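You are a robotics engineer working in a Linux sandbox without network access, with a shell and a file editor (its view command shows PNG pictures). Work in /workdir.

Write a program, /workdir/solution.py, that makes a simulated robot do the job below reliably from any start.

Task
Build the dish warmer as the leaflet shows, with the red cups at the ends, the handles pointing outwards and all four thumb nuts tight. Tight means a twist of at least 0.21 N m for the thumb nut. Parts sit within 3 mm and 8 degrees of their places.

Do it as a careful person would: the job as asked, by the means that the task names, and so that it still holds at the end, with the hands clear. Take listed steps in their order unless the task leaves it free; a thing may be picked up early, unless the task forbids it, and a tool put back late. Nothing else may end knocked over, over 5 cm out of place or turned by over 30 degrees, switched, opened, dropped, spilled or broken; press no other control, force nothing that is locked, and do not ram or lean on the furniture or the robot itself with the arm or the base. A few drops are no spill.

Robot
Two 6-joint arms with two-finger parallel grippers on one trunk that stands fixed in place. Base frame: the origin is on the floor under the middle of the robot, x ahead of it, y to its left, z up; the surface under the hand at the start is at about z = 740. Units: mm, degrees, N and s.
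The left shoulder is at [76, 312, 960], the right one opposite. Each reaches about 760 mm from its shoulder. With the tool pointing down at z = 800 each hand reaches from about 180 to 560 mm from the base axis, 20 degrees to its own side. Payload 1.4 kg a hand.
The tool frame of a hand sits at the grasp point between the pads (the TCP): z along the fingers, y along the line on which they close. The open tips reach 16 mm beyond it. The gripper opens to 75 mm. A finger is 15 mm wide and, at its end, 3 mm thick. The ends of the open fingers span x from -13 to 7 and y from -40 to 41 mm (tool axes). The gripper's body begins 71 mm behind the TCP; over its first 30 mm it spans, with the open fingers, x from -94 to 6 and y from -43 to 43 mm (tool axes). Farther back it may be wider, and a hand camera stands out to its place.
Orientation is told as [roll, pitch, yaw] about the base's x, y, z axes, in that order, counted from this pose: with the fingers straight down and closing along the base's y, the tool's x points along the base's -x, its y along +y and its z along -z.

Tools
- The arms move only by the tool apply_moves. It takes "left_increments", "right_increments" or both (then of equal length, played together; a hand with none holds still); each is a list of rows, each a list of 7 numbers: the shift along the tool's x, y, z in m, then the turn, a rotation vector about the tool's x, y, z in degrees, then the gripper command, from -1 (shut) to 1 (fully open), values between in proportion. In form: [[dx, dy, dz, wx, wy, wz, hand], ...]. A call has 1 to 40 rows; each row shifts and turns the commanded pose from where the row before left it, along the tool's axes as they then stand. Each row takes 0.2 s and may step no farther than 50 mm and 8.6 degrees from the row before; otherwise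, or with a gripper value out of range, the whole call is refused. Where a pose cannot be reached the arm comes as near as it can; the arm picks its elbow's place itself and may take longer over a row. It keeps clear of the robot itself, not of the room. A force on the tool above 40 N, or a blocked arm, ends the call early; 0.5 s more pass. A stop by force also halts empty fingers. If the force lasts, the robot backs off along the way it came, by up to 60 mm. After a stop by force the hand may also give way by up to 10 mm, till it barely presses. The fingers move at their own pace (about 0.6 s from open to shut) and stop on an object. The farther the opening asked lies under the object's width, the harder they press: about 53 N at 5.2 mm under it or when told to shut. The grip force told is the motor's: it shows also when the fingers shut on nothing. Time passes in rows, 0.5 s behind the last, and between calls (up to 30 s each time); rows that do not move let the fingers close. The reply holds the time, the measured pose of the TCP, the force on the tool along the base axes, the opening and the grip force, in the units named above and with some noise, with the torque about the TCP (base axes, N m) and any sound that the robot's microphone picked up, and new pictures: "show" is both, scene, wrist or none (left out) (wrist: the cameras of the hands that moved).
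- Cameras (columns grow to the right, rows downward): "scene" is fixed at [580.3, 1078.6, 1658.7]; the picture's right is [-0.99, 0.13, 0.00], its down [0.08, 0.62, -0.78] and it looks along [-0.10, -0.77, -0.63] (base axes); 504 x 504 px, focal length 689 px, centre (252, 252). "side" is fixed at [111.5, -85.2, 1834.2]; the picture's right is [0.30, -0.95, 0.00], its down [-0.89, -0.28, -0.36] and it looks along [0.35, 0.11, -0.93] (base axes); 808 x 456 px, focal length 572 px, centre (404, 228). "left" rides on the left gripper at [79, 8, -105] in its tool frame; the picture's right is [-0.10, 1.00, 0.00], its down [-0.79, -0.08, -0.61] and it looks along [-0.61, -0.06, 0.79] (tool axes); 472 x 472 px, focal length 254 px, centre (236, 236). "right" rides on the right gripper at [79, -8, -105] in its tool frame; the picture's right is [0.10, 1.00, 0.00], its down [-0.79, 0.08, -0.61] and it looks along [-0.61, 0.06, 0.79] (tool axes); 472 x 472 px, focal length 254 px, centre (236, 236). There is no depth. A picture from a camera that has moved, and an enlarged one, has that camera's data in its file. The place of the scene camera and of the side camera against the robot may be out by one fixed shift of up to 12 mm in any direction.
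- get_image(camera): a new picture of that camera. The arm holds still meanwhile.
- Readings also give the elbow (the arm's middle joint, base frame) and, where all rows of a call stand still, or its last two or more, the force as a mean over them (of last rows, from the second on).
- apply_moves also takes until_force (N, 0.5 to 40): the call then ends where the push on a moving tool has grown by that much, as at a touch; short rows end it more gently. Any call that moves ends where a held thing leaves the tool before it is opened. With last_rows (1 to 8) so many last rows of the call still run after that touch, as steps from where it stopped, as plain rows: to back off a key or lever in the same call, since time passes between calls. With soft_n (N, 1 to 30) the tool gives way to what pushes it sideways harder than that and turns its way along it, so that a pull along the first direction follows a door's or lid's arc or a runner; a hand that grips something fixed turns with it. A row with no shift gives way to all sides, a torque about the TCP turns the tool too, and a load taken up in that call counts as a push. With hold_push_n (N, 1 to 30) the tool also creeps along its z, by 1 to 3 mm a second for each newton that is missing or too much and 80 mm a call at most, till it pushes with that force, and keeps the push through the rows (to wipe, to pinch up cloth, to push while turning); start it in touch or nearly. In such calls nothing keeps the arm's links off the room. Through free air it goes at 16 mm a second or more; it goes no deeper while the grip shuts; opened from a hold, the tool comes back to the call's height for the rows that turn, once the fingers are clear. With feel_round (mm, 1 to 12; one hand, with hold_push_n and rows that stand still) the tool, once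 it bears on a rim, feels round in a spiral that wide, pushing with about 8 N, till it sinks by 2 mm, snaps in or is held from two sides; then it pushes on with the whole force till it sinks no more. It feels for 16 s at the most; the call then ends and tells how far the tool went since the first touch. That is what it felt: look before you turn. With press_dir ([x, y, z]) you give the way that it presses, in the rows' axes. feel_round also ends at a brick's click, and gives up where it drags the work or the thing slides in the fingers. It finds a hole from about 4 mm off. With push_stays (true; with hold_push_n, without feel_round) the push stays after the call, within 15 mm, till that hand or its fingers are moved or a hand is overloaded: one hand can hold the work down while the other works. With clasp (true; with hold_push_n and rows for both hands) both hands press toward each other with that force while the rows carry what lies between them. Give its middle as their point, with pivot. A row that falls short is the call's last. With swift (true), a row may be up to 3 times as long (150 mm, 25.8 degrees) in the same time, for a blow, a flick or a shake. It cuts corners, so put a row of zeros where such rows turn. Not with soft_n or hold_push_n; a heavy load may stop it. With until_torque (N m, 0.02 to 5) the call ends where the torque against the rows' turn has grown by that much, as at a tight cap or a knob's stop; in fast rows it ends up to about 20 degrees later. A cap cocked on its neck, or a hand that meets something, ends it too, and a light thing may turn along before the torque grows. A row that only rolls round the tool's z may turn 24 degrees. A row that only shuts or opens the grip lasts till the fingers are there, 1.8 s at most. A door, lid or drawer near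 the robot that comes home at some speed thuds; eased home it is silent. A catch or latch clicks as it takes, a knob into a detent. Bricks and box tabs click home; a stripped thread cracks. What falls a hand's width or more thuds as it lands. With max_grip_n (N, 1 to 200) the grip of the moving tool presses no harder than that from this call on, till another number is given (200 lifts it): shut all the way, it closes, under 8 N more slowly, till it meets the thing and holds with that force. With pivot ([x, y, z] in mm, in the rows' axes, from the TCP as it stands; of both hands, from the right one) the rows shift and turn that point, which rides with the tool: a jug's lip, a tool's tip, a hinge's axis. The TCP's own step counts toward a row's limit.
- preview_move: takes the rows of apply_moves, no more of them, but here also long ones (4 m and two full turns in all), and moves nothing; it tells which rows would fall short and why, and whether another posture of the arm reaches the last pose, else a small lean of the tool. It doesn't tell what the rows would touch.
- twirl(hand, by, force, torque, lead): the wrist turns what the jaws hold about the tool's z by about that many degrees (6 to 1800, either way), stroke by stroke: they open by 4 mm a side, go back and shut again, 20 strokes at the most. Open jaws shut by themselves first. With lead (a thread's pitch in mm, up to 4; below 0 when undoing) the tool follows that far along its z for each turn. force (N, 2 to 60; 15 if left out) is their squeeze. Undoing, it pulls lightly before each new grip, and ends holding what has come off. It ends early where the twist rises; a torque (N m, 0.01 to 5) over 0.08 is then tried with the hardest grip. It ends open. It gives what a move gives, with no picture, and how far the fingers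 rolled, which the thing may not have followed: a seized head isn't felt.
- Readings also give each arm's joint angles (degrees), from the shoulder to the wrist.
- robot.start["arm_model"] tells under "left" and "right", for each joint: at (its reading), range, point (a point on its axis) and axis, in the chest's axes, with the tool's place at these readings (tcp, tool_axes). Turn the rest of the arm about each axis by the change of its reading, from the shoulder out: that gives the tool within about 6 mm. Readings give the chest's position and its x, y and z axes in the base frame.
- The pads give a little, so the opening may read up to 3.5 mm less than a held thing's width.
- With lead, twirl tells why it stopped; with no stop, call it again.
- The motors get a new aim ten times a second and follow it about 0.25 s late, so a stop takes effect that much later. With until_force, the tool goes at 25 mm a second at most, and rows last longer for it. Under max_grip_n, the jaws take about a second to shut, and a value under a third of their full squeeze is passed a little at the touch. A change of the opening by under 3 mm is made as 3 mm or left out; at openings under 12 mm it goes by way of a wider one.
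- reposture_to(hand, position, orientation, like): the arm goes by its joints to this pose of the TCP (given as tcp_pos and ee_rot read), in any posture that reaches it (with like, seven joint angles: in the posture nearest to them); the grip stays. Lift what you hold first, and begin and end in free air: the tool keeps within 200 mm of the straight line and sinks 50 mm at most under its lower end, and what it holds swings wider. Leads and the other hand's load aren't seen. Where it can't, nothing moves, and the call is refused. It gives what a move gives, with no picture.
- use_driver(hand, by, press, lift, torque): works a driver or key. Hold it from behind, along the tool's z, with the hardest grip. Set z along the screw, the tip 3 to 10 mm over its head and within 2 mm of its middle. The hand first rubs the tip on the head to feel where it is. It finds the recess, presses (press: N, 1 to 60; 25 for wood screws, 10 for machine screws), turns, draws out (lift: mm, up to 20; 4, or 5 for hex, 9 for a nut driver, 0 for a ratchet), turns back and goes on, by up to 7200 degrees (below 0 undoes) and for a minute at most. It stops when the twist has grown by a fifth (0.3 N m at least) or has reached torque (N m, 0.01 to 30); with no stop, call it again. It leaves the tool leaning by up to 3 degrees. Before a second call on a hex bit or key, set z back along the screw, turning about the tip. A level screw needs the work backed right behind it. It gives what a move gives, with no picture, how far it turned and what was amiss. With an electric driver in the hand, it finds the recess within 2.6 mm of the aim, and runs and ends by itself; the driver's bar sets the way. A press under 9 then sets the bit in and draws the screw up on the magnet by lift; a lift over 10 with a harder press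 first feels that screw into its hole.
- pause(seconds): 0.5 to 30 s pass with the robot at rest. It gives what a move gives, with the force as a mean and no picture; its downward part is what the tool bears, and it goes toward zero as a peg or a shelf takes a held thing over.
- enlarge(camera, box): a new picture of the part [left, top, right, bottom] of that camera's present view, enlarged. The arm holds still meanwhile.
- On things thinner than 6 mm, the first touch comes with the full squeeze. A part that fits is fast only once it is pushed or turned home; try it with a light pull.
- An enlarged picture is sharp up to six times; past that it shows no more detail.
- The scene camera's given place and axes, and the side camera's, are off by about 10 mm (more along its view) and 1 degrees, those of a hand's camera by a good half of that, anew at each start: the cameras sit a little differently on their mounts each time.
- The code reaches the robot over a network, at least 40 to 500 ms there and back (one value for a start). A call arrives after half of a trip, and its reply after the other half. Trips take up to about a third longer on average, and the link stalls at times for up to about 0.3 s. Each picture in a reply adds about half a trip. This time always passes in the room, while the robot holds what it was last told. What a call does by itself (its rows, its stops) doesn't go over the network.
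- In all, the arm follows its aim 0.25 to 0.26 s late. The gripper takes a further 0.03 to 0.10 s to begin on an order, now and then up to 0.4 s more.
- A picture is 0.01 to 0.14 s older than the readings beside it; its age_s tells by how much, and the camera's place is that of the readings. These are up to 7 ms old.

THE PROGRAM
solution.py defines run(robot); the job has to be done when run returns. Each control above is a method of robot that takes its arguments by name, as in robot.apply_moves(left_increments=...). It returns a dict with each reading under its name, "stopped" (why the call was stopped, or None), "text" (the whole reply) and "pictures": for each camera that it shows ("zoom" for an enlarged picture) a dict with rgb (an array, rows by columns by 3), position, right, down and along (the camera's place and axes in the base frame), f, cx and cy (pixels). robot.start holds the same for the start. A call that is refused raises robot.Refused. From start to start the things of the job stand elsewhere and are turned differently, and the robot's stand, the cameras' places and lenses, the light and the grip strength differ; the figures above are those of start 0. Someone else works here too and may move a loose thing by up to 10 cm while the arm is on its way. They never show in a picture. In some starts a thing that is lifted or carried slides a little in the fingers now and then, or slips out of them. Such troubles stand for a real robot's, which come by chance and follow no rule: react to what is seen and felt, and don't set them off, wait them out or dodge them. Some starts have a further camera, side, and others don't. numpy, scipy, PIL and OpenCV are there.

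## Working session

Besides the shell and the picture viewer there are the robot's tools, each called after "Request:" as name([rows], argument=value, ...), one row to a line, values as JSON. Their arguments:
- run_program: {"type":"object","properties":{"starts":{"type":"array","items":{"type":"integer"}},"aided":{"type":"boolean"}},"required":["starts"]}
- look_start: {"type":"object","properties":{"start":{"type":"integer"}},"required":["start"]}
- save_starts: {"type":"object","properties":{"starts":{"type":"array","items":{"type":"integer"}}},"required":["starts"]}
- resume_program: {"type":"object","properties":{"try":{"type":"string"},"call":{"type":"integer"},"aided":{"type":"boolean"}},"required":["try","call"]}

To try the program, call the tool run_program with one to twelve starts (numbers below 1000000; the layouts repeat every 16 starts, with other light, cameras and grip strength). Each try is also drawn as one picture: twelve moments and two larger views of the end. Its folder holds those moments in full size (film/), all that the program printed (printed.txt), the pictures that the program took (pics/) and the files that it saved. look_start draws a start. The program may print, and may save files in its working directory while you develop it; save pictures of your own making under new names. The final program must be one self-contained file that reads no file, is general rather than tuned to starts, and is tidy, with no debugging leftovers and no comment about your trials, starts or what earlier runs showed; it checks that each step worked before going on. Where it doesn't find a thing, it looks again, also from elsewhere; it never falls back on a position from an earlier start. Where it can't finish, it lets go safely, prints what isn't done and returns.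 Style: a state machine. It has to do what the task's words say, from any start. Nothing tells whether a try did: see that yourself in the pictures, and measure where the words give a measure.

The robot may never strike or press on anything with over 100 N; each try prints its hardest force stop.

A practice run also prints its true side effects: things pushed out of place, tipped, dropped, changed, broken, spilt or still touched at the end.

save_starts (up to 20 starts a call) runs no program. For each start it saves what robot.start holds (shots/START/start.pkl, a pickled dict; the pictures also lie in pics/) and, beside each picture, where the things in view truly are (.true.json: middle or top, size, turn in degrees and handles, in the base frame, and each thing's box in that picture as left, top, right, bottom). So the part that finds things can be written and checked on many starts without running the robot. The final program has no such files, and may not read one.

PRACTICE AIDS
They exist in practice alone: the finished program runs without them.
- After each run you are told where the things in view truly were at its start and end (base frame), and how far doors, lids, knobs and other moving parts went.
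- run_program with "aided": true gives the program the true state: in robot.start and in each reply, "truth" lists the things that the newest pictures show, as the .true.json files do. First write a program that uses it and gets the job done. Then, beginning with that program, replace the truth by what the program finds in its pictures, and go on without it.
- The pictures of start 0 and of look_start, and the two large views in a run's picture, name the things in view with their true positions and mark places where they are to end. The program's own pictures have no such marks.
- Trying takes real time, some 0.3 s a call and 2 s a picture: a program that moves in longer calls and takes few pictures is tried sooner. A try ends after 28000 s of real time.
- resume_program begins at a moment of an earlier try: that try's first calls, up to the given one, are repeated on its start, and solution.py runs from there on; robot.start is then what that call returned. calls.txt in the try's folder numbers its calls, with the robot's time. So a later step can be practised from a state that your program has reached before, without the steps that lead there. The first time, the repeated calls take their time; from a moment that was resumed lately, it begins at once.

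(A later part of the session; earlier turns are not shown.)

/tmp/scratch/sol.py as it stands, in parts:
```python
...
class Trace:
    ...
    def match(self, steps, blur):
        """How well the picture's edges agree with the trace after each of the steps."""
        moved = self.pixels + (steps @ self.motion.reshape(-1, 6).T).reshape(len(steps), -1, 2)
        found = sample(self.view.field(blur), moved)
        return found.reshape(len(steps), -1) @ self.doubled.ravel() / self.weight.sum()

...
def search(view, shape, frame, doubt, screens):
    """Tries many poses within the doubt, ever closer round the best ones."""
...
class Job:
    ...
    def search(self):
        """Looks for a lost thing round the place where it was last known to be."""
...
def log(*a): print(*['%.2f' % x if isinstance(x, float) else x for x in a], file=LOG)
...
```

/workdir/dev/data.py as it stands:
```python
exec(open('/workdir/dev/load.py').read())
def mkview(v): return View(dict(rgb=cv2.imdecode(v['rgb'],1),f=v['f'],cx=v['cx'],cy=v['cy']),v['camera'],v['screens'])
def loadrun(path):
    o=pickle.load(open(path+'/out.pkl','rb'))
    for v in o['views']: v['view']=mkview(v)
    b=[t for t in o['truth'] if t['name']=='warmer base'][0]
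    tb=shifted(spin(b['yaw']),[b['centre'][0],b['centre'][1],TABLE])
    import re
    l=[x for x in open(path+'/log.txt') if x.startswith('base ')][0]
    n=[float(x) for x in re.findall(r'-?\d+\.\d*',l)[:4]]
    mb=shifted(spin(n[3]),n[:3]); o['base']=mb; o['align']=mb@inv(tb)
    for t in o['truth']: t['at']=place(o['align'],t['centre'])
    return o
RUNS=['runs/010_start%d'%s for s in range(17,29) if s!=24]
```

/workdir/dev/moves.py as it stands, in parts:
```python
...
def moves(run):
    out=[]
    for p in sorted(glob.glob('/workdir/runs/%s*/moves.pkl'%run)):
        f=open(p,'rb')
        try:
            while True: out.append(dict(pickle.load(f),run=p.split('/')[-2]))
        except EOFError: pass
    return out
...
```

```bash
cd /workdir; cat > /tmp/a.py <<'EOF'
import glob,pickle,re,numpy as np
np.set_printoptions(precision=1,suppress=True,linewidth=220)
n=0
for d in sorted(glob.glob('/workdir/runs/0[23]*_*')):
    try: f=open(d+'/moves.pkl','rb')
    except: continue
    m=[]
    while True:
        try: m.append(pickle.load(f))
        except Exception: break
    L=[l for l in open(d+'/log.txt') if re.match(r'\s+(left|right) \d+ (free|touch) miss',l)]
    if len(L)!=len(m): continue
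    T={int(l.split()[0]):l for l in open(d+'/text.txt')}
    for x,l in zip(m,L):
        miss=np.array(re.search(r'miss \[(.*?)\]',l).group(1).split(),float); n+=x['free']
        if x['free'] and np.linalg.norm(miss[:3])>8.5: print(d[-11:],x['call'],x['hand'][0],len(x['path']),'from',x['before'],'to',x['path'][-1],'err',x['joints']-x['path'][-1],'min el %.0f'%x['path'][:,2].min(),'max4 %.0f'%x['path'][:,3].max(),round(np.linalg.norm(miss[:3])),T.get(x['call'],'')[-22:-3])
print(n)
EOF
python3 /tmp/a.py
```

```text
020_start21 260 r 6 from [  -5.7   64.6   54.7   61.4   90.1 -102.4] to [  -5.7   60.6   47.2   73.1   90.1 -102.4] err [-0.   1.1 -0.3  0.5  0.1 -0. ] min el 47 max4 73 9 z of: [30.0, -10.0]
020_start21 278 l 12 from [-30.1   2.8  99.9  80.1  89.8 -20.3] to [10.4 58.8 49.6 44.3 86.  -7.2] err [ 0.7 -0.8  0.3  0.2 -0.3  0.3] min el 50 max4 77 10 of: [110.0, -120.0]
021_start21 278 l 12 from [-30.1   2.8  99.9  80.1  89.8 -20.3] to [10.4 58.8 49.6 44.3 86.  -7.2] err [ 0.7 -0.7  0.2  0.2 -0.5  0.1] min el 50 max4 77 10 of: [110.0, -120.0]
021_start21 285 l 6 from [10.5 67.6 47.5 37.1 85.9 -7.2] to [10.4 59.8 47.6 44.8 85.8 -7.3] err [ 0.1  1.2 -0.6  0.4  0.1  0.1] min el 45 max4 45 9 of: [110.0, -130.0]
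022_start21 342 l 14 from [ 18.2  -2.7 125.   48.7  52.7 -74.4] to [-24.4  64.4  50.7  26.3  69.5 -23. ] err [-0.4  0.2 -1.7  0.3 -0.1  0.2] min el 51 max4 47 11  of: [90.0, -140.0]
022_start21 348 l 6 from [-23.7  78.   37.7  24.9  69.2 -23.5] to [-24.5  66.1  47.   27.8  68.6 -24.1] err [ 0.3  1.4 -1.   0.8  0.4  0.2] min el 37 max4 28 12  of: [90.0, -140.0]
022_start21 350 l 11 from [-24.2  67.6  46.   28.6  69.  -23.9] to [  6.3  35.8 104.2  42.5  89.4   5.5] err [ 0.5 -0.3  1.5 -0.1 -0.2  0.5] min el 51 max4 43 10 of: [130.0, -110.0]
023_start21 381 l 4 from [14.5 66.4 19.  65.6 90.1 22.3] to [ 18.7  69.4  37.1  40.  100.4  13.5] err [ 0.4 -0.2  1.6  0.8 -0.1  0.4] min el 26 max4 58 14 the hardest at 42 N
/024_start0 289 r 6 from [-13.2  63.4  58.4  50.9 116.7  73.6] to [-11.9  58.   53.4  62.  116.9  75. ] err [-0.2  0.7  1.2 -1.  -0.2 -0.2] min el 53 max4 62 12 z of: [40.0, -50.0]
/024_start0 313 l 12 from [  70.9   45.3   68.5   80.5  134.1 -110.8] to [  21.1  -29.3  155.6    5.5   77.  -110.1] err [ 0.3 -1.5 -0.4  0.3 -0.1 -0.1] min el 75 max4 75 10 z of: [0.0, -240.0]
/024_start0 414 l 6 from [-18.8  56.8  64.2  34.1  88.3  -1.4] to [-19.   50.4  60.8  44.   88.2  -1.5] err [ 0.   1.  -0.1  0.1 -0.1 -0.1] min el 61 max4 44 9 of: [120.0, -120.0]
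/024_start0 472 l 4 from [-11.9  45.9  86.9   1.3  79.6  -7.5] to [-11.3  54.9  82.8  -3.9  79.6  -7.5] err [-0.   0.5  0.6  0.  -0.1  0.1] min el 83 max4 0 10 of: [110.0, -120.0]
024_start17 243 l 3 from [49.4 70.7 29.  82.1 88.9 96.2] to [49.3 72.7 30.  80.2 88.4 96.1] err [-0.2  1.3 -0.8  0.8  0.2 -0. ] min el 29 max4 81 9  z of: [0.0, -20.0]
024_start21 17 l 13 from [  10.7   39.4   64.5   81.3   62.  -108.1] to [ 68.5  38.6  82.3  73.7 131.  -99.4] err [ 0.5 -1.8  0.6 -0.5 -0.7  0.1] min el 66 max4 81 9  of: [10.0, -220.0]
024_start21 42 r 11 from [ 54.2  53.   41.   79.6 111.  100.5] to [ 12.3  41.6  80.8  53.8  46.7 104.1] err [-0.4  0.8  0.2  0.   0.6  0.1] min el 45 max4 77 9  of: [10.0, -230.0]
024_start21 247 r 6 from [ -5.7  65.4  52.6  62.4  90.1 -97.9] to [ -5.8  61.7  44.4  74.3  90.1 -98. ] err [-0.1  0.5  1.3 -0.8 -0.  -0. ] min el 44 max4 74 11 z of: [20.0, -10.0]
024_start21 269 l 6 from [11.  68.  46.1 38.1 88.5 -2. ] to [10.9 60.4 46.  45.9 88.4 -2. ] err [ 0.1  0.6  0.7 -0.4  0.1  0. ] min el 44 max4 46 10 of: [120.0, -120.0]
024_start21 284 l 16 from [61.  36.4 73.3 43.3 95.6 11.9] to [-7.8 59.9 45.6 47.  91.3  1.8] err [-1.   1.  -1.5  0.6 -0.5 -0.3] min el 46 max4 47 9 of: [120.0, -120.0]
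024_start21 420 l 6 from [-23.6  77.1  40.3  23.5  69.3 -23.1] to [-24.4  65.3  49.1  26.7  68.8 -23.8] err [ 0.5  1.3 -0.8  0.4  0.3  0.2] min el 40 max4 27 11  of: [90.0, -140.0]
024_start21 422 l 11 from [-23.9  66.6  48.3  27.1  69.1 -23.6] to [  6.4  35.8 104.2  42.6  89.4   5.7] err [ 0.6  0.6  0.7 -0.1  0.1  0.6] min el 53 max4 43 9 of: [130.0, -110.0]
024_start21 450 l 5 from [ 16.3  68.5  43.2  27.1 100.5  10.3] to [ 15.4  83.2  25.9  29.5 100.1   9.8] err [ 0.  -0.9  0.   0.2 -1.   0. ] min el 25 max4 31 10 of: [100.0, -130.0]
024_start21 472 r 7 from [ 37.3  -6.6 141.7   5.4 114.1  28. ] to [ 4.  44.8 77.7 28.2 90.   1.3] err [-0.6 -0.3  0.5 -0.7  0.7 -1.2] min el 78 max4 28 9 of: [120.0, -120.0]
024_start21 478 r 6 from [ 4.4 53.  79.2 18.3 90.4  1.4] to [ 4.3 44.  79.5 27.  90.4  1.3] err [-0.1  1.2 -0.2  0.2  0.1 -0.1] min el 78 max4 27 10 of: [120.0, -120.0]
025_start21 17 l 13 from [  10.7   39.6   64.5   81.3   62.1 -108.4] to [ 68.5  38.7  82.1  73.9 131.1 -99.5] err [ 0.3 -1.7  0.4 -0.3 -0.8  0.3] min el 66 max4 81 9  of: [10.0, -220.0]
025_start21 42 r 11 from [ 54.3  52.7  41.6  78.7 111.  100.2] to [ 12.4  41.5  80.8  53.8  46.7 104.2] err [-0.3  0.9 -0.3  0.4  0.8 -0.2] min el 45 max4 76 9  of: [10.0, -230.0]
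026_start21 138 r 17 from [  2.4  22.6 120.6  -0.7  95.    6.9] to [66.6 62.1 59.7 21.2 93.8  5.9] err [ 0.5  0.8 -0.3  0.3 -0.1  0.1] min el 60 max4 21 10 of: [110.0, -120.0]
027_start13 225 l 20 from [ 60.2  62.   24.1  82.6  91.5 116.7] to [ 71.6  80.1  19.9  77.4  91.9 -17.1] err [-0.4 -0.3  0.3 -1.6  0.9 -0.2] min el 20 max4 82 9 z of: [20.0, -10.0]
027_start13 234 r 5 from [ 12.1  28.6 105.5  45.7  88.7   8.4] to [ 12.3  35.2 109.5  35.   88.9   8.8] err [-0.1 -2.2 -1.   4.8 -0.  -0.4] min el 106 max4 44 19 of: [110.0, -130.0]
031_start15 125 l 26 from [15.7 35.3 94.2 54.3 90.7 57.2] to [ 55.3  55.5  62.   65.7  90.6 -79.8] err [-0.3  0.4  1.1 -0.1 -0.1 -0.3] min el 62 max4 66 10  of: [30.0, -200.0]
031_start15 390 l 5 from [ 22.   58.9  61.4  20.1 105.3  14.9] to [ 21.8  69.3  53.9  17.3 104.9  14.4] err [ 0.1 -0.4  1.2  0.9 -0.2  0.1] min el 54 max4 20 10 of: [110.0, -130.0]
031_start19 164 l 19 from [ -0.6  36.6  89.   55.9  91.2 -90.2] to [48.6 56.2 60.2 64.4 90.5 94.9] err [ 0.3  1.  -0.  -0.2 -0.8  0. ] min el 60 max4 64 9 z of: [60.0, -20.0]
031_start19 230 l 4 from [ -8.1  59.4  52.7  40.7  83.7 -12.2] to [ -8.7  77.8  24.5  56.7  80.4 -11.2] err [ 0.  -2.7  2.  -1.6 -0.3  0.3] min el 20 max4 60 19 of: [110.0, -130.0]
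036_start37 185 l 18 from [-0.5 51.7 63.  45.7 90.9 -2.8] to [53.  41.4 84.7 33.9 88.4  3. ] err [ 0.2 -0.3 -0.6 -0.3 -0.3  0. ] min el 65 max4 45 9 of: [110.0, -120.0]
036_start38 25 l 9 from [ 72.7  59.6  38.9  80.9 133.3   9.5] to [27.3 57.7 30.  80.  66.8 46.8] err [-0.6 -2.8  2.6 -3.2  0.1  0.1] min el 30 max4 81 16 z of: [70.0, -10.0]
036_start38 466 l 15 from [-27.9   0.2 101.5  74.1  90.6  18.6] to [ 21.3  75.4  21.4  49.9  99.2 -17. ] err [ 0.3 -0.2 -1.1 -1.5  0.1 -0. ] min el 21 max4 72 15 z of: [0.0, -100.0]
036_start40 19 l 8 from [  50.1   28.7   80.1   50.5   98.9 -104.1] to [ 16.   58.1  44.4  77.7  47.3 -96.8] err [-0.5 -1.1 -0.6 -0.8  0.4 -0.1] min el 44 max4 78 14 z of: [20.0, -20.0]
036_start40 21 l 15 from [ 15.5  57.   43.8  76.8  47.7 -96.9] to [ 53.2  54.7  38.2  73.2 104.3 -40. ] err [ 0.1 -3.2 -0.6 -1.   0.  -0.1] min el 38 max4 77 34  of: [160.0, -80.0]
036_start40 197 l 22 from [ 45.9  55.3  60.2  69.2  88.8 -92.6] to [15.3 54.5 58.2 74.2 90.  98.1] err [ 0.1 -0.5 -1.3  0.2  0.2  0. ] min el 58 max4 74 12 z of: [10.0, -50.0]
036_start40 253 l 34 from [52.6 43.2 78.5 62.2 89.5 86. ] to [-13.1  65.1  41.   80.6  82.6 -95.4] err [-0.2  1.1 -3.7  1.2 -0.1  0.6] min el 41 max4 81 11 z of: [10.0, -20.0]
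036_start40 259 l 6 from [-13.3  71.   43.1  72.2  82.6 -95. ] to [-13.8  69.5  30.8  86.   82.6 -94.6] err [ 0.4  2.2 -1.5  0.2 -0.  -0.1] min el 31 max4 86 13  z of: [0.0, -20.0]
036_start40 261 l 19 from [-13.4  71.6  29.3  86.2  82.5 -94.6] to [ 44.   55.9  59.9  70.   82.6 -94.1] err [ 0.2  0.3  0.4  0.6 -0.3  1.5] min el 32 max4 86 9 z of: [60.0, -20.0]
036_start40 691 r 5 from [  4.7  41.8  68.2  58.1 133.4 -85.3] to [ -16.6   73.3   26.6   72.   111.  -111.8] err [-0.4  2.1 -6.5  1.2  0.5  0.2] min el 27 max4 72 18 's z of: [0.0, 0.0]
036_start42 23 l 16 from [ 48.8  53.   35.3  82.7 116.  -75.9] to [30.9 57.9 29.7 81.9 80.  50.2] err [-0.   1.4 -3.1 -0.3  0.1 -0.1] min el 30 max4 83 10 s z of: [60.0, 0.0]
036_start42 339 l 5 from [ 12.2  44.2  89.5   1.7 104.4 -13.1] to [ 11.3  54.5  83.3  -3.  104.8 -13. ] err [ 0.3  0.7 -0.3  0.9 -0.4 -0. ] min el 83 max4 1 10 of: [130.0, -100.0]
036_start42 592 r 4 from [  68.    55.    43.9   77.2   96.8 -101. ] to [ 71.3  35.5  89.2  33.1 102.8 -98.7] err [-1.   0.4  0.3  0.9 -0.2 -0.3] min el 59 max4 64 12  of: [220.0, -10.0]
036_start43 235 l 5 from [ 9.6 60.4 50.6 40.6 90.8  5. ] to [10.3 69.1 45.9 36.7 91.   4.9] err [-0.3  0.3  1.   0.6  0.1 -0.5] min el 45 max4 40 14 of: [110.0, -120.0]
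2858
```

```bash
cd /workdir; sed -n '493,527p;584,618p' runs/036_start38/log.txt | cut -c1-210; n=$(grep -n "pillar does not sit" runs/036_start42/log.txt | cut -d: -f1); sed -n "$((n-36)),${n}p" runs/036_start42/log.txt | cut -c1-210
```

```text
  plan pillar left 0.17 direct [535. 474. 750.] lean 38/53 put [292. 152. 796.]
== PICK call 293 t 512.90 cpu 47.20
    left 11 free miss [-1.48  3.24 -4.13 -0.18  0.46  0.37] lead [ 0.14  0.24  0.04  0.14 -0.95  0.79] F [-11.0, -7.2, -1.0] w 34.10
    track pillar sup 0.84 seen 1.00 [ 1.2  -0.53 -4.38 -0.27 -0.13 -0.19] #140
    left 5 free miss [ 1.1   0.08 -0.59  0.02  0.06  0.01] lead [ 0.17  0.87  1.46 -1.06 -0.91 -0.69] F [-0.2, 1.1, 2.6] w 34.10
    left 2 touch miss [ 1.41  0.99 -0.67  0.32 -0.43 -0.07] lead [-0.    1.38  0.45 -0.1  -0.07  0.72] F [1.2, 1.0, 2.9] w 34.10
    gripped [17.4] 20
    left 6 free miss [-0.65 -1.37 -4.68 -0.2   0.41 -0.16] lead [-0.35  0.81 -1.2   0.82  0.83  0.74] F [-10.9, -8.2, -1.6] w 17.40
    track pillar sup 0.87 seen 0.66 [ 1.35  0.96 -1.54  0.26  0.1  -0.29] #141
    in hand [-3.73 -0.02 15.33] [-0.79 -0.    0.61]
== FIT call 300 t 524.40 cpu 47.36
    left 21 free miss [ 0.43  1.6  -3.09  0.32 -0.23 -0.13] lead [ 0.45  0.7   0.66 -0.33 -1.31 -1.02] F [0.2, 1.6, 2.7] w 17.40
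    track pillar sup 0.88 seen 0.67 [-0.13  0.03  0.33 -0.17  0.39  0.  ] #142
    in hand [-3.68  0.02 15.33] [-0.79 -0.    0.61]
    track base sup 0.78 seen 0.54 [-3.07 -0.52 -2.08  0.04  0.98  0.21] #143
    offset [ -1.59   1.95 113.89] tilt 179.03
    lowest 2
    left 3 free miss [ 1.53  0.64 -1.66  0.13 -0.07  0.21] lead [ 0.38  0.78  0.83 -0.42 -0.08 -0.63] F [-0.2, 1.0, 2.5] w 17.40
    track pillar sup 0.92 seen 0.66 [ 0.02  0.07  0.38 -0.11  0.04  0.  ] #144
    in hand [-3.56  0.03 15.23] [-0.79 -0.    0.61]
    track base sup 0.78 seen 0.14 [-0.    0.33 -0.62 -0.14  0.08 -0.09] #145
    offset [-0.05  1.27 96.93] tilt 179.80
    left 8 touch miss [ 0.44  0.46 -2.14  0.08 -0.26 -0.06] lead [ 0.06  0.83  0.65 -0.28 -1.    0.71] F [0.4, 0.3, 2.9] w 17.40
    track pillar sup 0.91 seen 0.66 [ 0.02  0.07  0.24 -0.03  0.01  0.  ] #146
    in hand [-3.52  0.03 15.16] [-0.79 -0.    0.61]
    track base sup 0.76 seen 0.12 [ 0.78  0.62  0.08 -0.12 -0.16  0.01] #147
    offset [ 0.13  0.03 79.74] tilt 179.74
    left 9 touch miss [ 4.2  -0.47 65.5  -8.46 10.14  6.75] lead [  2.81   4.57   0.8  -18.13   9.07  -2.31] F [-4.4, 17.6, 31.2] w 17.60
    down [ 7.4  -2.23 69.05]
    left 9 free miss [ 2.41  0.73 -0.68  0.05 -0.74  0.02] lead [ 0.13 -1.61 -0.66  1.07 -0.08 -0.12] F [-0.4, 0.3, -2.6] w 27.50
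== CHECK call 310 t 543.10 cpu 47.75
    track base sup 0.87 seen 0.09 [-0.86 -0.53  0.38  0.03 -0.04 -0.02] #148
    track pillar sup 0.95 seen 0.80 [ -1.62  -4.65   3.21 -11.22   3.98   0.04] #149
  checked pillar True [ -1.67  -4.67   2.44 -10.86   3.82   0.  ]
SETBACK the pillar does not sit right
  plan pillar left 0.18 direct [641. 338. 750.] lean 38/52 put [ 380. -139.  804.]
== PICK call 343 t 601.70 cpu 55.82
    left 10 free miss [-1.56  3.53 -0.59  0.04 -0.11  0.37] lead [ 0.13  1.48 -0.02 -0.22 -0.9   0.78] F [1.4, -0.1, 2.3] w 34.10
    track pillar sup 0.84 seen 1.00 [ 4.05  3.01 -4.45  0.02 -0.26 -0.2 ] #165
    left 5 free miss [-3.84  0.13 -2.05 -0.06  0.48 -0.22] lead [ 0.09  1.52 -0.13 -0.7  -0.67  0.57] F [-2.2, -0.4, 2.9] w 34.10
    left 2 touch miss [-0.96  0.57  1.5   0.16  0.2   0.3 ] lead [ 0.22  1.53 -1.16 -1.17  0.54 -0.65] F [-9.2, 0.0, 2.3] w 34.10
    gripped [17.4] 20
    left 6 free miss [ 0.58  1.01 -1.06  0.   -0.2   0.  ] lead [ 0.12 -1.97  0.55  1.18  0.08 -0.08] F [9.2, 0.2, -2.6] w 17.40
    track pillar sup 0.83 seen 0.64 [ 0.69  0.92 -0.42  0.01 -0.17  0.14] #166
    in hand [-9.28 -0.03 21.8 ] [-0.79 -0.    0.61]
== FIT call 350 t 613.40 cpu 55.98
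    left 21 free miss [-1.21 -0.07 -2.34  0.83 -0.38  0.12] lead [ 0.02  1.55 -1.63  0.94 -1.81 -0.54] F [-9.6, 6.4, 0.1] w 17.40
    track pillar sup 0.92 seen 0.64 [0.03 0.35 0.53 0.18 0.12 0.  ] #167
    in hand [-9.27  0.01 21.7 ] [-0.79 -0.    0.61]
    track base sup 0.75 seen 0.24 [-2.15 -3.63 -1.61 -0.01 -0.11 -0.19] #168
    offset [ -2.34   0.68 114.02] tilt 179.18
    lowest 2
    left 3 free miss [ 0.84  0.15  0.27  0.29 -0.73  0.14] lead [ 0.22  1.63  0.43 -0.42 -1.57 -0.74] F [1.6, 0.5, 2.8] w 17.40
    track pillar sup 0.94 seen 0.64 [ 0.02  0.14  0.31  0.07 -0.01  0.  ] #169
    in hand [-9.21  0.03 21.59] [-0.79 -0.    0.61]
    track base sup 0.78 seen 0.13 [-0.31 -0.95 -1.91 -0.19  0.18  0.03] #170
    offset [-1.1   1.45 98.83] tilt 179.10
    left 8 touch miss [ 1.29  0.79  1.97  0.21 -0.54  0.07] lead [ 0.09  1.58  0.84 -1.08 -1.35 -1.  ] F [1.1, 0.5, 2.9] w 17.40
    track pillar sup 0.93 seen 0.64 [-0.01  0.08  0.17  0.02  0.06  0.  ] #171
    in hand [-9.18  0.05 21.54] [-0.79 -0.    0.61]
    track base sup 0.74 seen 0.12 [ 0.09  0.42 -0.87  0.01 -0.03  0.12] #172
    offset [-0.65  1.32 84.09] tilt 179.47
    left 10 touch miss [ 0.88  0.96 -0.17  0.49 -0.19  0.04] lead [ 0.08  1.34 -0.82 -1.41 -1.36 -1.02] F [-8.5, 5.8, 3.1] w 17.40
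    down [-1.36  0.96  1.78]
    left 9 free miss [-0.29  0.98 -0.03  0.01 -0.15 -0.05] lead [ 0.06 -1.76 -1.5   0.83 -0.08 -0.2 ] F [-1.4, 0.3, -3.3] w 27.50
== CHECK call 360 t 632.10 cpu 56.45
    track base sup 0.86 seen 0.09 [ 1.42  0.78  0.32 -0.18  0.01 -0.08] #173
    track pillar sup 0.98 seen 0.89 [-0.21 -3.37  3.25 -8.65  1.89  0.  ] #174
  checked pillar True [-0.24 -3.47  2.37 -8.54  1.85  0.  ]
SETBACK the pillar does not sit right
    left 2 touch miss [-3.99 -3.16 -1.35 -0.05  1.23 -0.36] lead [-0.54  1.33  1.01 -2.36  1.12  0.14] F [-3.7, 0.3, 3.1] w 33.60
    left 2 touch miss [ 3.67 -3.82  3.41 -0.26 -0.33 -0.32] lead [-0.48  1.07  0.04 -1.36  1.06  0.88] F [-8.7, 0.4, 3.0] w 33.60
    left 2 touch miss [ 1.94 -3.65  1.72 -0.15 -0.11 -0.27] lead [-0.53 -2.19  1.47 -1.25  0.95  0.91] F [9.0, -3.1, -2.6] w 33.60
    gripped [17.5] 20
    left 6 free miss [ 2.95 -0.63 -0.6  -0.56 -0.25  0.05] lead [ 0.38 -2.36  1.31  0.89  1.29 -0.5 ] F [8.4, -0.8, -3.0] w 17.50
    track pillar sup 0.90 seen 0.62 [ 3.7  -0.12 -3.22 -0.98  9.53  0.6 ] #162
    in hand [-15.14   0.13  32.12] [-0.58  0.01  0.81]
== FIT call 345 t 695.60 cpu 48.39
    left 20 free miss [ 0.53 -0.32 -3.71  0.47 -0.44  0.02] lead [ 0.14  1.12 -1.25  1.18 -1.51 -0.57] F [-8.7, 7.6, -1.9] w 17.30
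    track pillar sup 0.88 seen 0.51 [-0.31 -0.35 -0.24 -0.37  0.09  0.02] #163
    in hand [-15.09   0.12  32.19] [-0.58  0.01  0.81]
    track base sup 0.76 seen 0.14 [-4.4   0.92  0.31  0.02  0.53  0.78] #164
    offset [  5.32  -3.67 110.26] tilt 171.37
    lowest 2
    left 2 free miss [ 1.11 -0.55  2.27 -0.47 -0.09  0.07] lead [ 0.35 -1.93  0.87 -0.67  1.14 -0.84] F [11.3, -8.4, -0.4] w 17.30
    track pillar sup 0.85 seen 0.47 [-0.04 -0.2  -0.55 -0.42 -0.06 -0.05] #165
    in hand [-15.13   0.06  32.42] [-0.58  0.01  0.81]
    track base sup 0.75 seen 0.05 [-0.51  2.79  1.01 -0.14  0.35 -0.47] #166
    offset [ 4.97  1.95 98.59] tilt 179.37
    left 1 free miss [ 0.69 -0.13 -0.02  0.07 -0.11 -0.05] lead [-0.22 -2.28  1.23 -1.08 -1.    0.72] F [9.4, -10.2, 1.2] w 17.30
    track pillar sup 0.82 seen 0.44 [ 0.02 -0.09 -0.34 -0.2  -0.08 -0.01] #167
    in hand [-15.16   0.05  32.5 ] [-0.58  0.01  0.81]
    track base sup 0.81 seen 0.05 [ 2.35  1.84  1.13  0.12 -0.28 -0.09] #168
    offset [ 2.09 -1.27 95.03] tilt 179.85
    left 8 touch miss [-1.72  2.87 -0.75  0.46  0.39 -0.2 ] lead [-0.16  1.46  0.18 -1.25 -0.93  0.44] F [-0.6, 0.1, 1.8] w 17.30
    track pillar sup 0.82 seen 0.43 [ 0.05 -0.11 -0.28 -0.2  -0.09 -0.  ] #169
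    in hand [-15.18   0.03  32.56] [-0.58  0.01  0.81]
    track base sup 0.81 seen 0.05 [-0.13 -0.4   1.12 -0.37  0.18  0.05] #170
    offset [-3.29 -2.31 79.81] tilt 179.32
    left 9 touch miss [-2.04  6.94 32.25 -0.21  4.12  1.16] lead [ 1.35  3.51  2.14 -7.31  2.18 -0.95] F [0.5, 6.8, 10.2] w 17.30
    down [-6.14 -6.87 34.68]
    left 9 free miss [ 1.01  0.15  4.69 -0.51 -0.61 -0.28] lead [ 0.09  1.19  0.17  0.01 -0.06  0.33] F [-9.7, 9.6, -3.0] w 27.40
== CHECK call 357 t 719.70 cpu 48.97
    track base sup 0.76 seen 0.11 [-2.44 -2.73  1.8  -0.04 -0.46 -0.33] #171
    track pillar sup 0.97 seen 0.62 [ 3.75 14.05 -0.07 -3.22 -0.7   0.  ] #172
  checked pillar True [ 3.75 13.95 -0.82 -3.3  -0.68  0.  ]
SETBACK the pillar does not sit right
```

```bash
cd /workdir; cat dev/show.py; python3 dev/show.py 036_start38 142 143 145 147 148 149 168 170 172 173 174 0.8
```

```text
"""show.py RUN n n n [scale] : overlays of logged shots"""
exec(open('/workdir/dev/data.py').read())
import sys,glob
def shots(run):
    f=open(glob.glob('/workdir/runs/%s*/shots.pkl'%run)[0],'rb'); out=[]
    try:
        while True: out.append(pickle.load(f))
    except EOFError: return out
KINDS={k.name:k for k in [BASE]+PARTS}
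if __name__=='__main__' and len(sys.argv)>2:
    S=shots(sys.argv[1]); ims=[]; ns=[int(a) for a in sys.argv[2:] if '.' not in a]; sc=[float(a) for a in sys.argv[2:] if '.' in a] or [1.]
    for n in ns:
        s=S[n]; V=mkview(s); ims.append(overlay(V,[(KINDS[s['kind']].shape,s['frame'])] if s['kind'] else [],screens=s['more']))
    montage(ims,min(len(ims),3 if sc[0]>.8 else 4),labels=ns,scale=sc[0])
```

View /tmp/v.png

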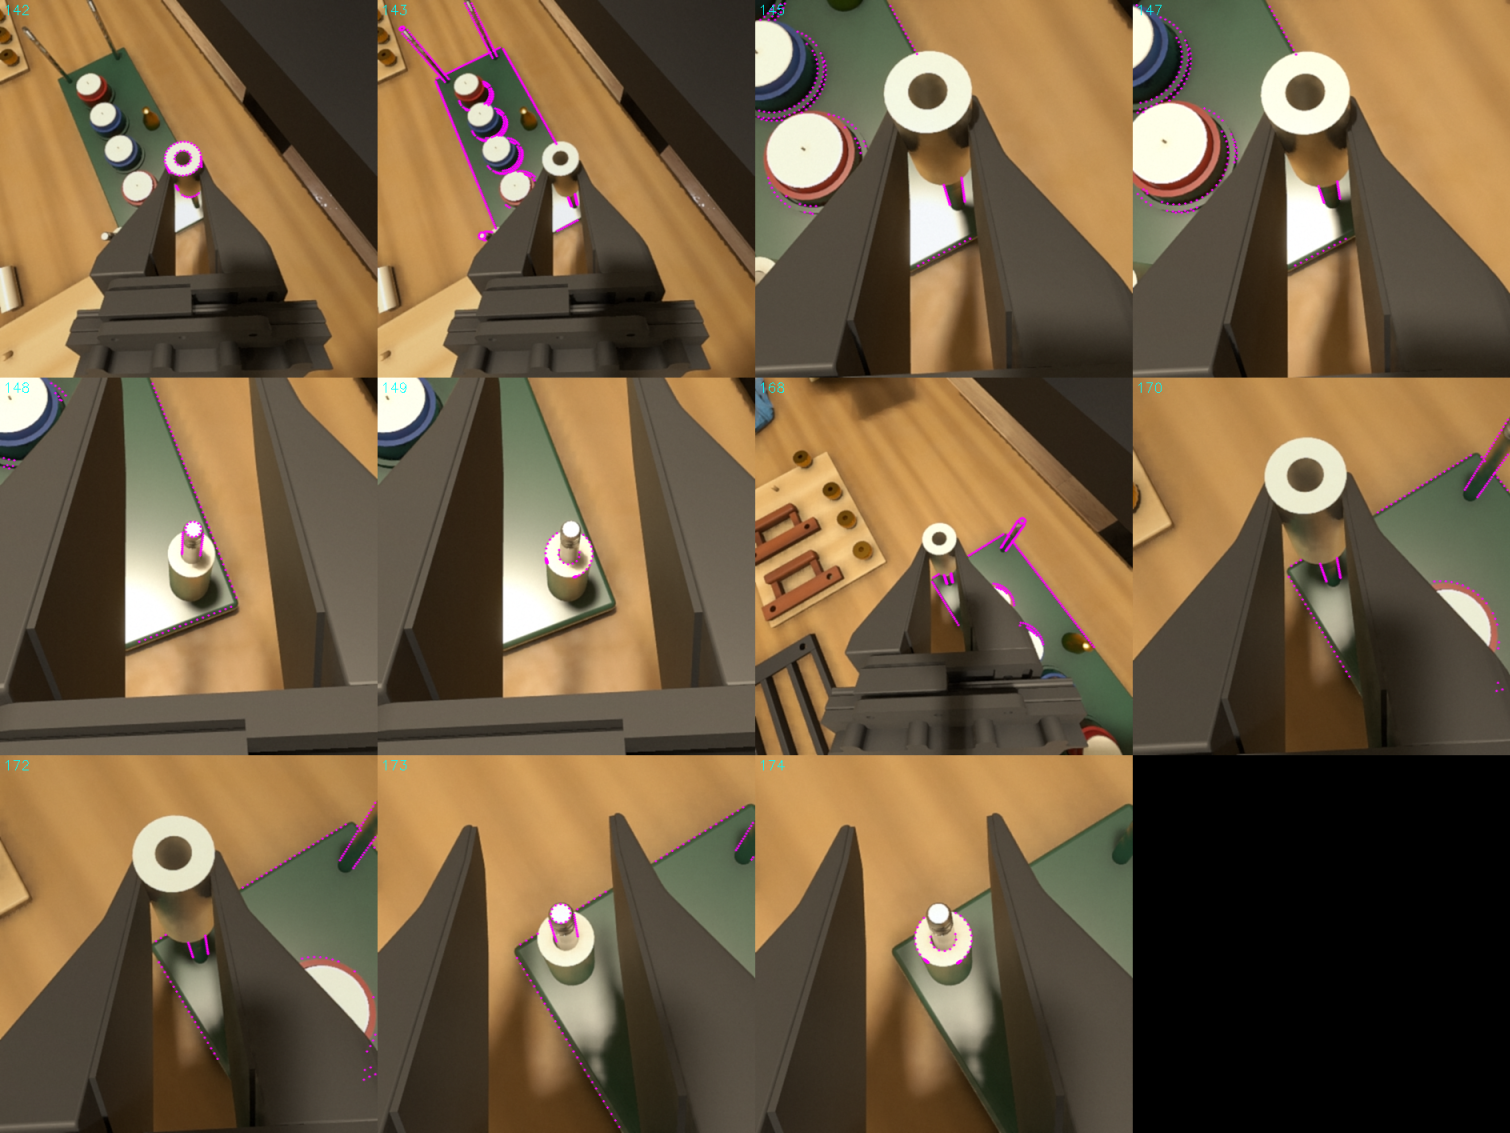

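```bash
cd /workdir; python3 dev/show.py 036_start42 161 162 163 164 165 166 168 169 170 171 172 0.8; n=$(grep -n "pillar does not sit" runs/036_start42/log.txt | cut -d: -f1); sed -n "$((n-44)),$((n-36))p" runs/036_start42/log.txt | cut -c1-210; grep -h -B40 "checked pillar" runs/03[1-6]*/log.txt | grep -E "plan pillar|  down|checked pillar" | cut -c1-120
```

```text
== CHOOSE call 335 t 672.60 cpu 47.65
== CHOOSE call 335 t 672.60 cpu 47.65
  plan pillar left 0.25 direct [660. 224. 750.] lean 45/45 put [ 310. -144.  817.]
== PICK call 335 t 672.60 cpu 48.04
    right 19 free miss [-0.88 -2.52 -2.    0.3   0.03  0.03] lead [ 0.43 -1.23  0.48  1.   -0.64  1.5 ] F [4.8, -2.5, 3.2] w 28.80
    left 12 free miss [-3.64 -4.67 -2.62 -0.24  0.6  -0.21] lead [-0.25  1.22 -1.43 -1.08  0.94 -0.35] F [-7.8, 2.2, 1.2] w 33.60
    track pillar sup 0.75 seen 1.00 [ 3.39 -0.3   0.97  0.04 -0.46  0.85] #161
    left 5 free miss [-4.62 -3.3  -7.93 -0.08  1.42 -0.56] lead [-0.53  0.51  0.96 -1.66  1.32  0.83] F [-5.4, 0.1, 3.1] w 33.60
    left 2 touch miss [-3.99 -3.16 -1.35 -0.05  1.23 -0.36] lead [-0.54  1.33  1.01 -2.36  1.12  0.14] F [-3.7, 0.3, 3.1] w 33.60
    down [-0.44 -0.42  1.71]
  checked pillar True [-0.37  0.43  0.6  -0.4  -0.39 -0.  ]
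  plan pillar left 0.09 direct [656. 259. 768.] lean 30/30 put [297. 101. 799.]
    down [ 0.87 -1.6   1.18]
  checked pillar True [-1.45 -0.53  0.78  0.49 -0.21 -0.  ]
    down [ 0.46 -0.96  6.92]
  checked pillar True [-0.11 -0.71 -0.24 -0.38 -0.27  0.  ]
    down [-0.04  0.49  7.2 ]
  checked pillar True [ 1.1  -1.54 -1.17 -0.13 -0.32  0.  ]
    down [-1.17  0.01  2.83]
  checked pillar True [ 0.21  0.65  0.42 -0.2  -0.05 -0.  ]
  plan pillar left 0.08 direct [611. 456. 776.] lean 30/30 put [301. 148. 799.]
    down [ 0.05 -0.34  1.89]
  checked pillar True [ 0.86  0.58  0.4  -0.12  0.06  0.  ]
    down [ 0.21 -1.04  3.8 ]
  checked pillar True [ 0.19  0.56  0.31 -0.35 -0.26 -0.  ]
  plan pillar left 0.16 direct [637. 532. 768.] lean 38/37 put [ 294. -143.  799.]
    down [ 0.2  -0.8   4.52]
  checked pillar True [-0.12 -0.2  -0.15 -0.25 -0.4   0.  ]
    down [ 1.02 -1.06  4.36]
  checked pillar True [ 0.24  0.52  0.06 -0.33 -0.31 -0.  ]
    down [ 0.46 -0.03  6.  ]
  checked pillar True [ 0.29  0.21  0.06 -0.51 -0.46  0.  ]
  plan pillar left 0.15 direct [677. 319. 776.] lean 38/37 put [304. 139. 799.]
    down [ 1.   -1.42  3.99]
  checked pillar True [ 0.02  0.92 -0.84  0.1  -0.08 -0.  ]
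    down [-0.44 -1.06  3.42]
  checked pillar True [ 0.65 -0.86  0.86 -1.08 -0.39  0.  ]
    down [ 2.06 -0.25  3.41]
  checked pillar True [-0.08  0.25  0.06 -0.2   0.17 -0.  ]
  plan pillar left 0.17 direct [535. 474. 750.] lean 38/53 put [292. 152. 796.]
    down [ 7.4  -2.23 69.05]
  checked pillar True [ -1.67  -4.67   2.44 -10.86   3.82   0.  ]
  plan pillar left 0.12 direct [290. 148. 778.] lean 8/7 put [284. 144. 812.]
    down [1.01 0.47 1.43]
  checked pillar True [-0.09  0.02 -0.52 -0.22 -0.47 -0.  ]
  plan pillar left 0.18 direct [641. 338. 750.] lean 38/52 put [ 380. -139.  804.]
    down [-1.36  0.96  1.78]
  checked pillar True [-0.24 -3.47  2.37 -8.54  1.85  0.  ]
  plan pillar right 0.03 direct [ 375. -148.  777.] lean 23/23 put [ 375. -154.  798.]
    down [-0.22 -0.17  1.94]
  checked pillar True [-0.82 -0.14 -0.42  0.13  0.26  0.  ]
  plan pillar right 0.02 direct [481. -75. 768.] lean 0/0 put [ 286. -150.  798.]
    down [-0.17  0.25  2.22]
  checked pillar True [ 0.61 -0.22 -0.39  0.13 -0.23 -0.  ]
    down [0.61 0.83 1.7 ]
  checked pillar True [ 0.9   0.32 -0.24  0.36 -0.34  0.  ]
  plan pillar left 0.06 direct [609. 412. 776.] lean 30/30 put [310. 149. 799.]
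    down [-0.45  0.15  0.8 ]
  checked pillar True [-0.    1.08  0.74 -0.05  0.12  0.  ]
  plan pillar right 0.02 direct [484. -45. 768.] lean 7/7 put [ 391. -146.  798.]
    down [-0.92 -0.47 -0.82]
  checked pillar True [-0.49 -0.18 -0.47  0.21  0.25 -0.  ]
    down [-6.14 -6.87 34.68]
  checked pillar True [ 3.75 13.95 -0.82 -3.3  -0.68  0.  ]
    down [-0.07 -0.83  3.59]
  checked pillar True [-0.01 -0.01  0.69 -0.34 -0.36  0.  ]
```

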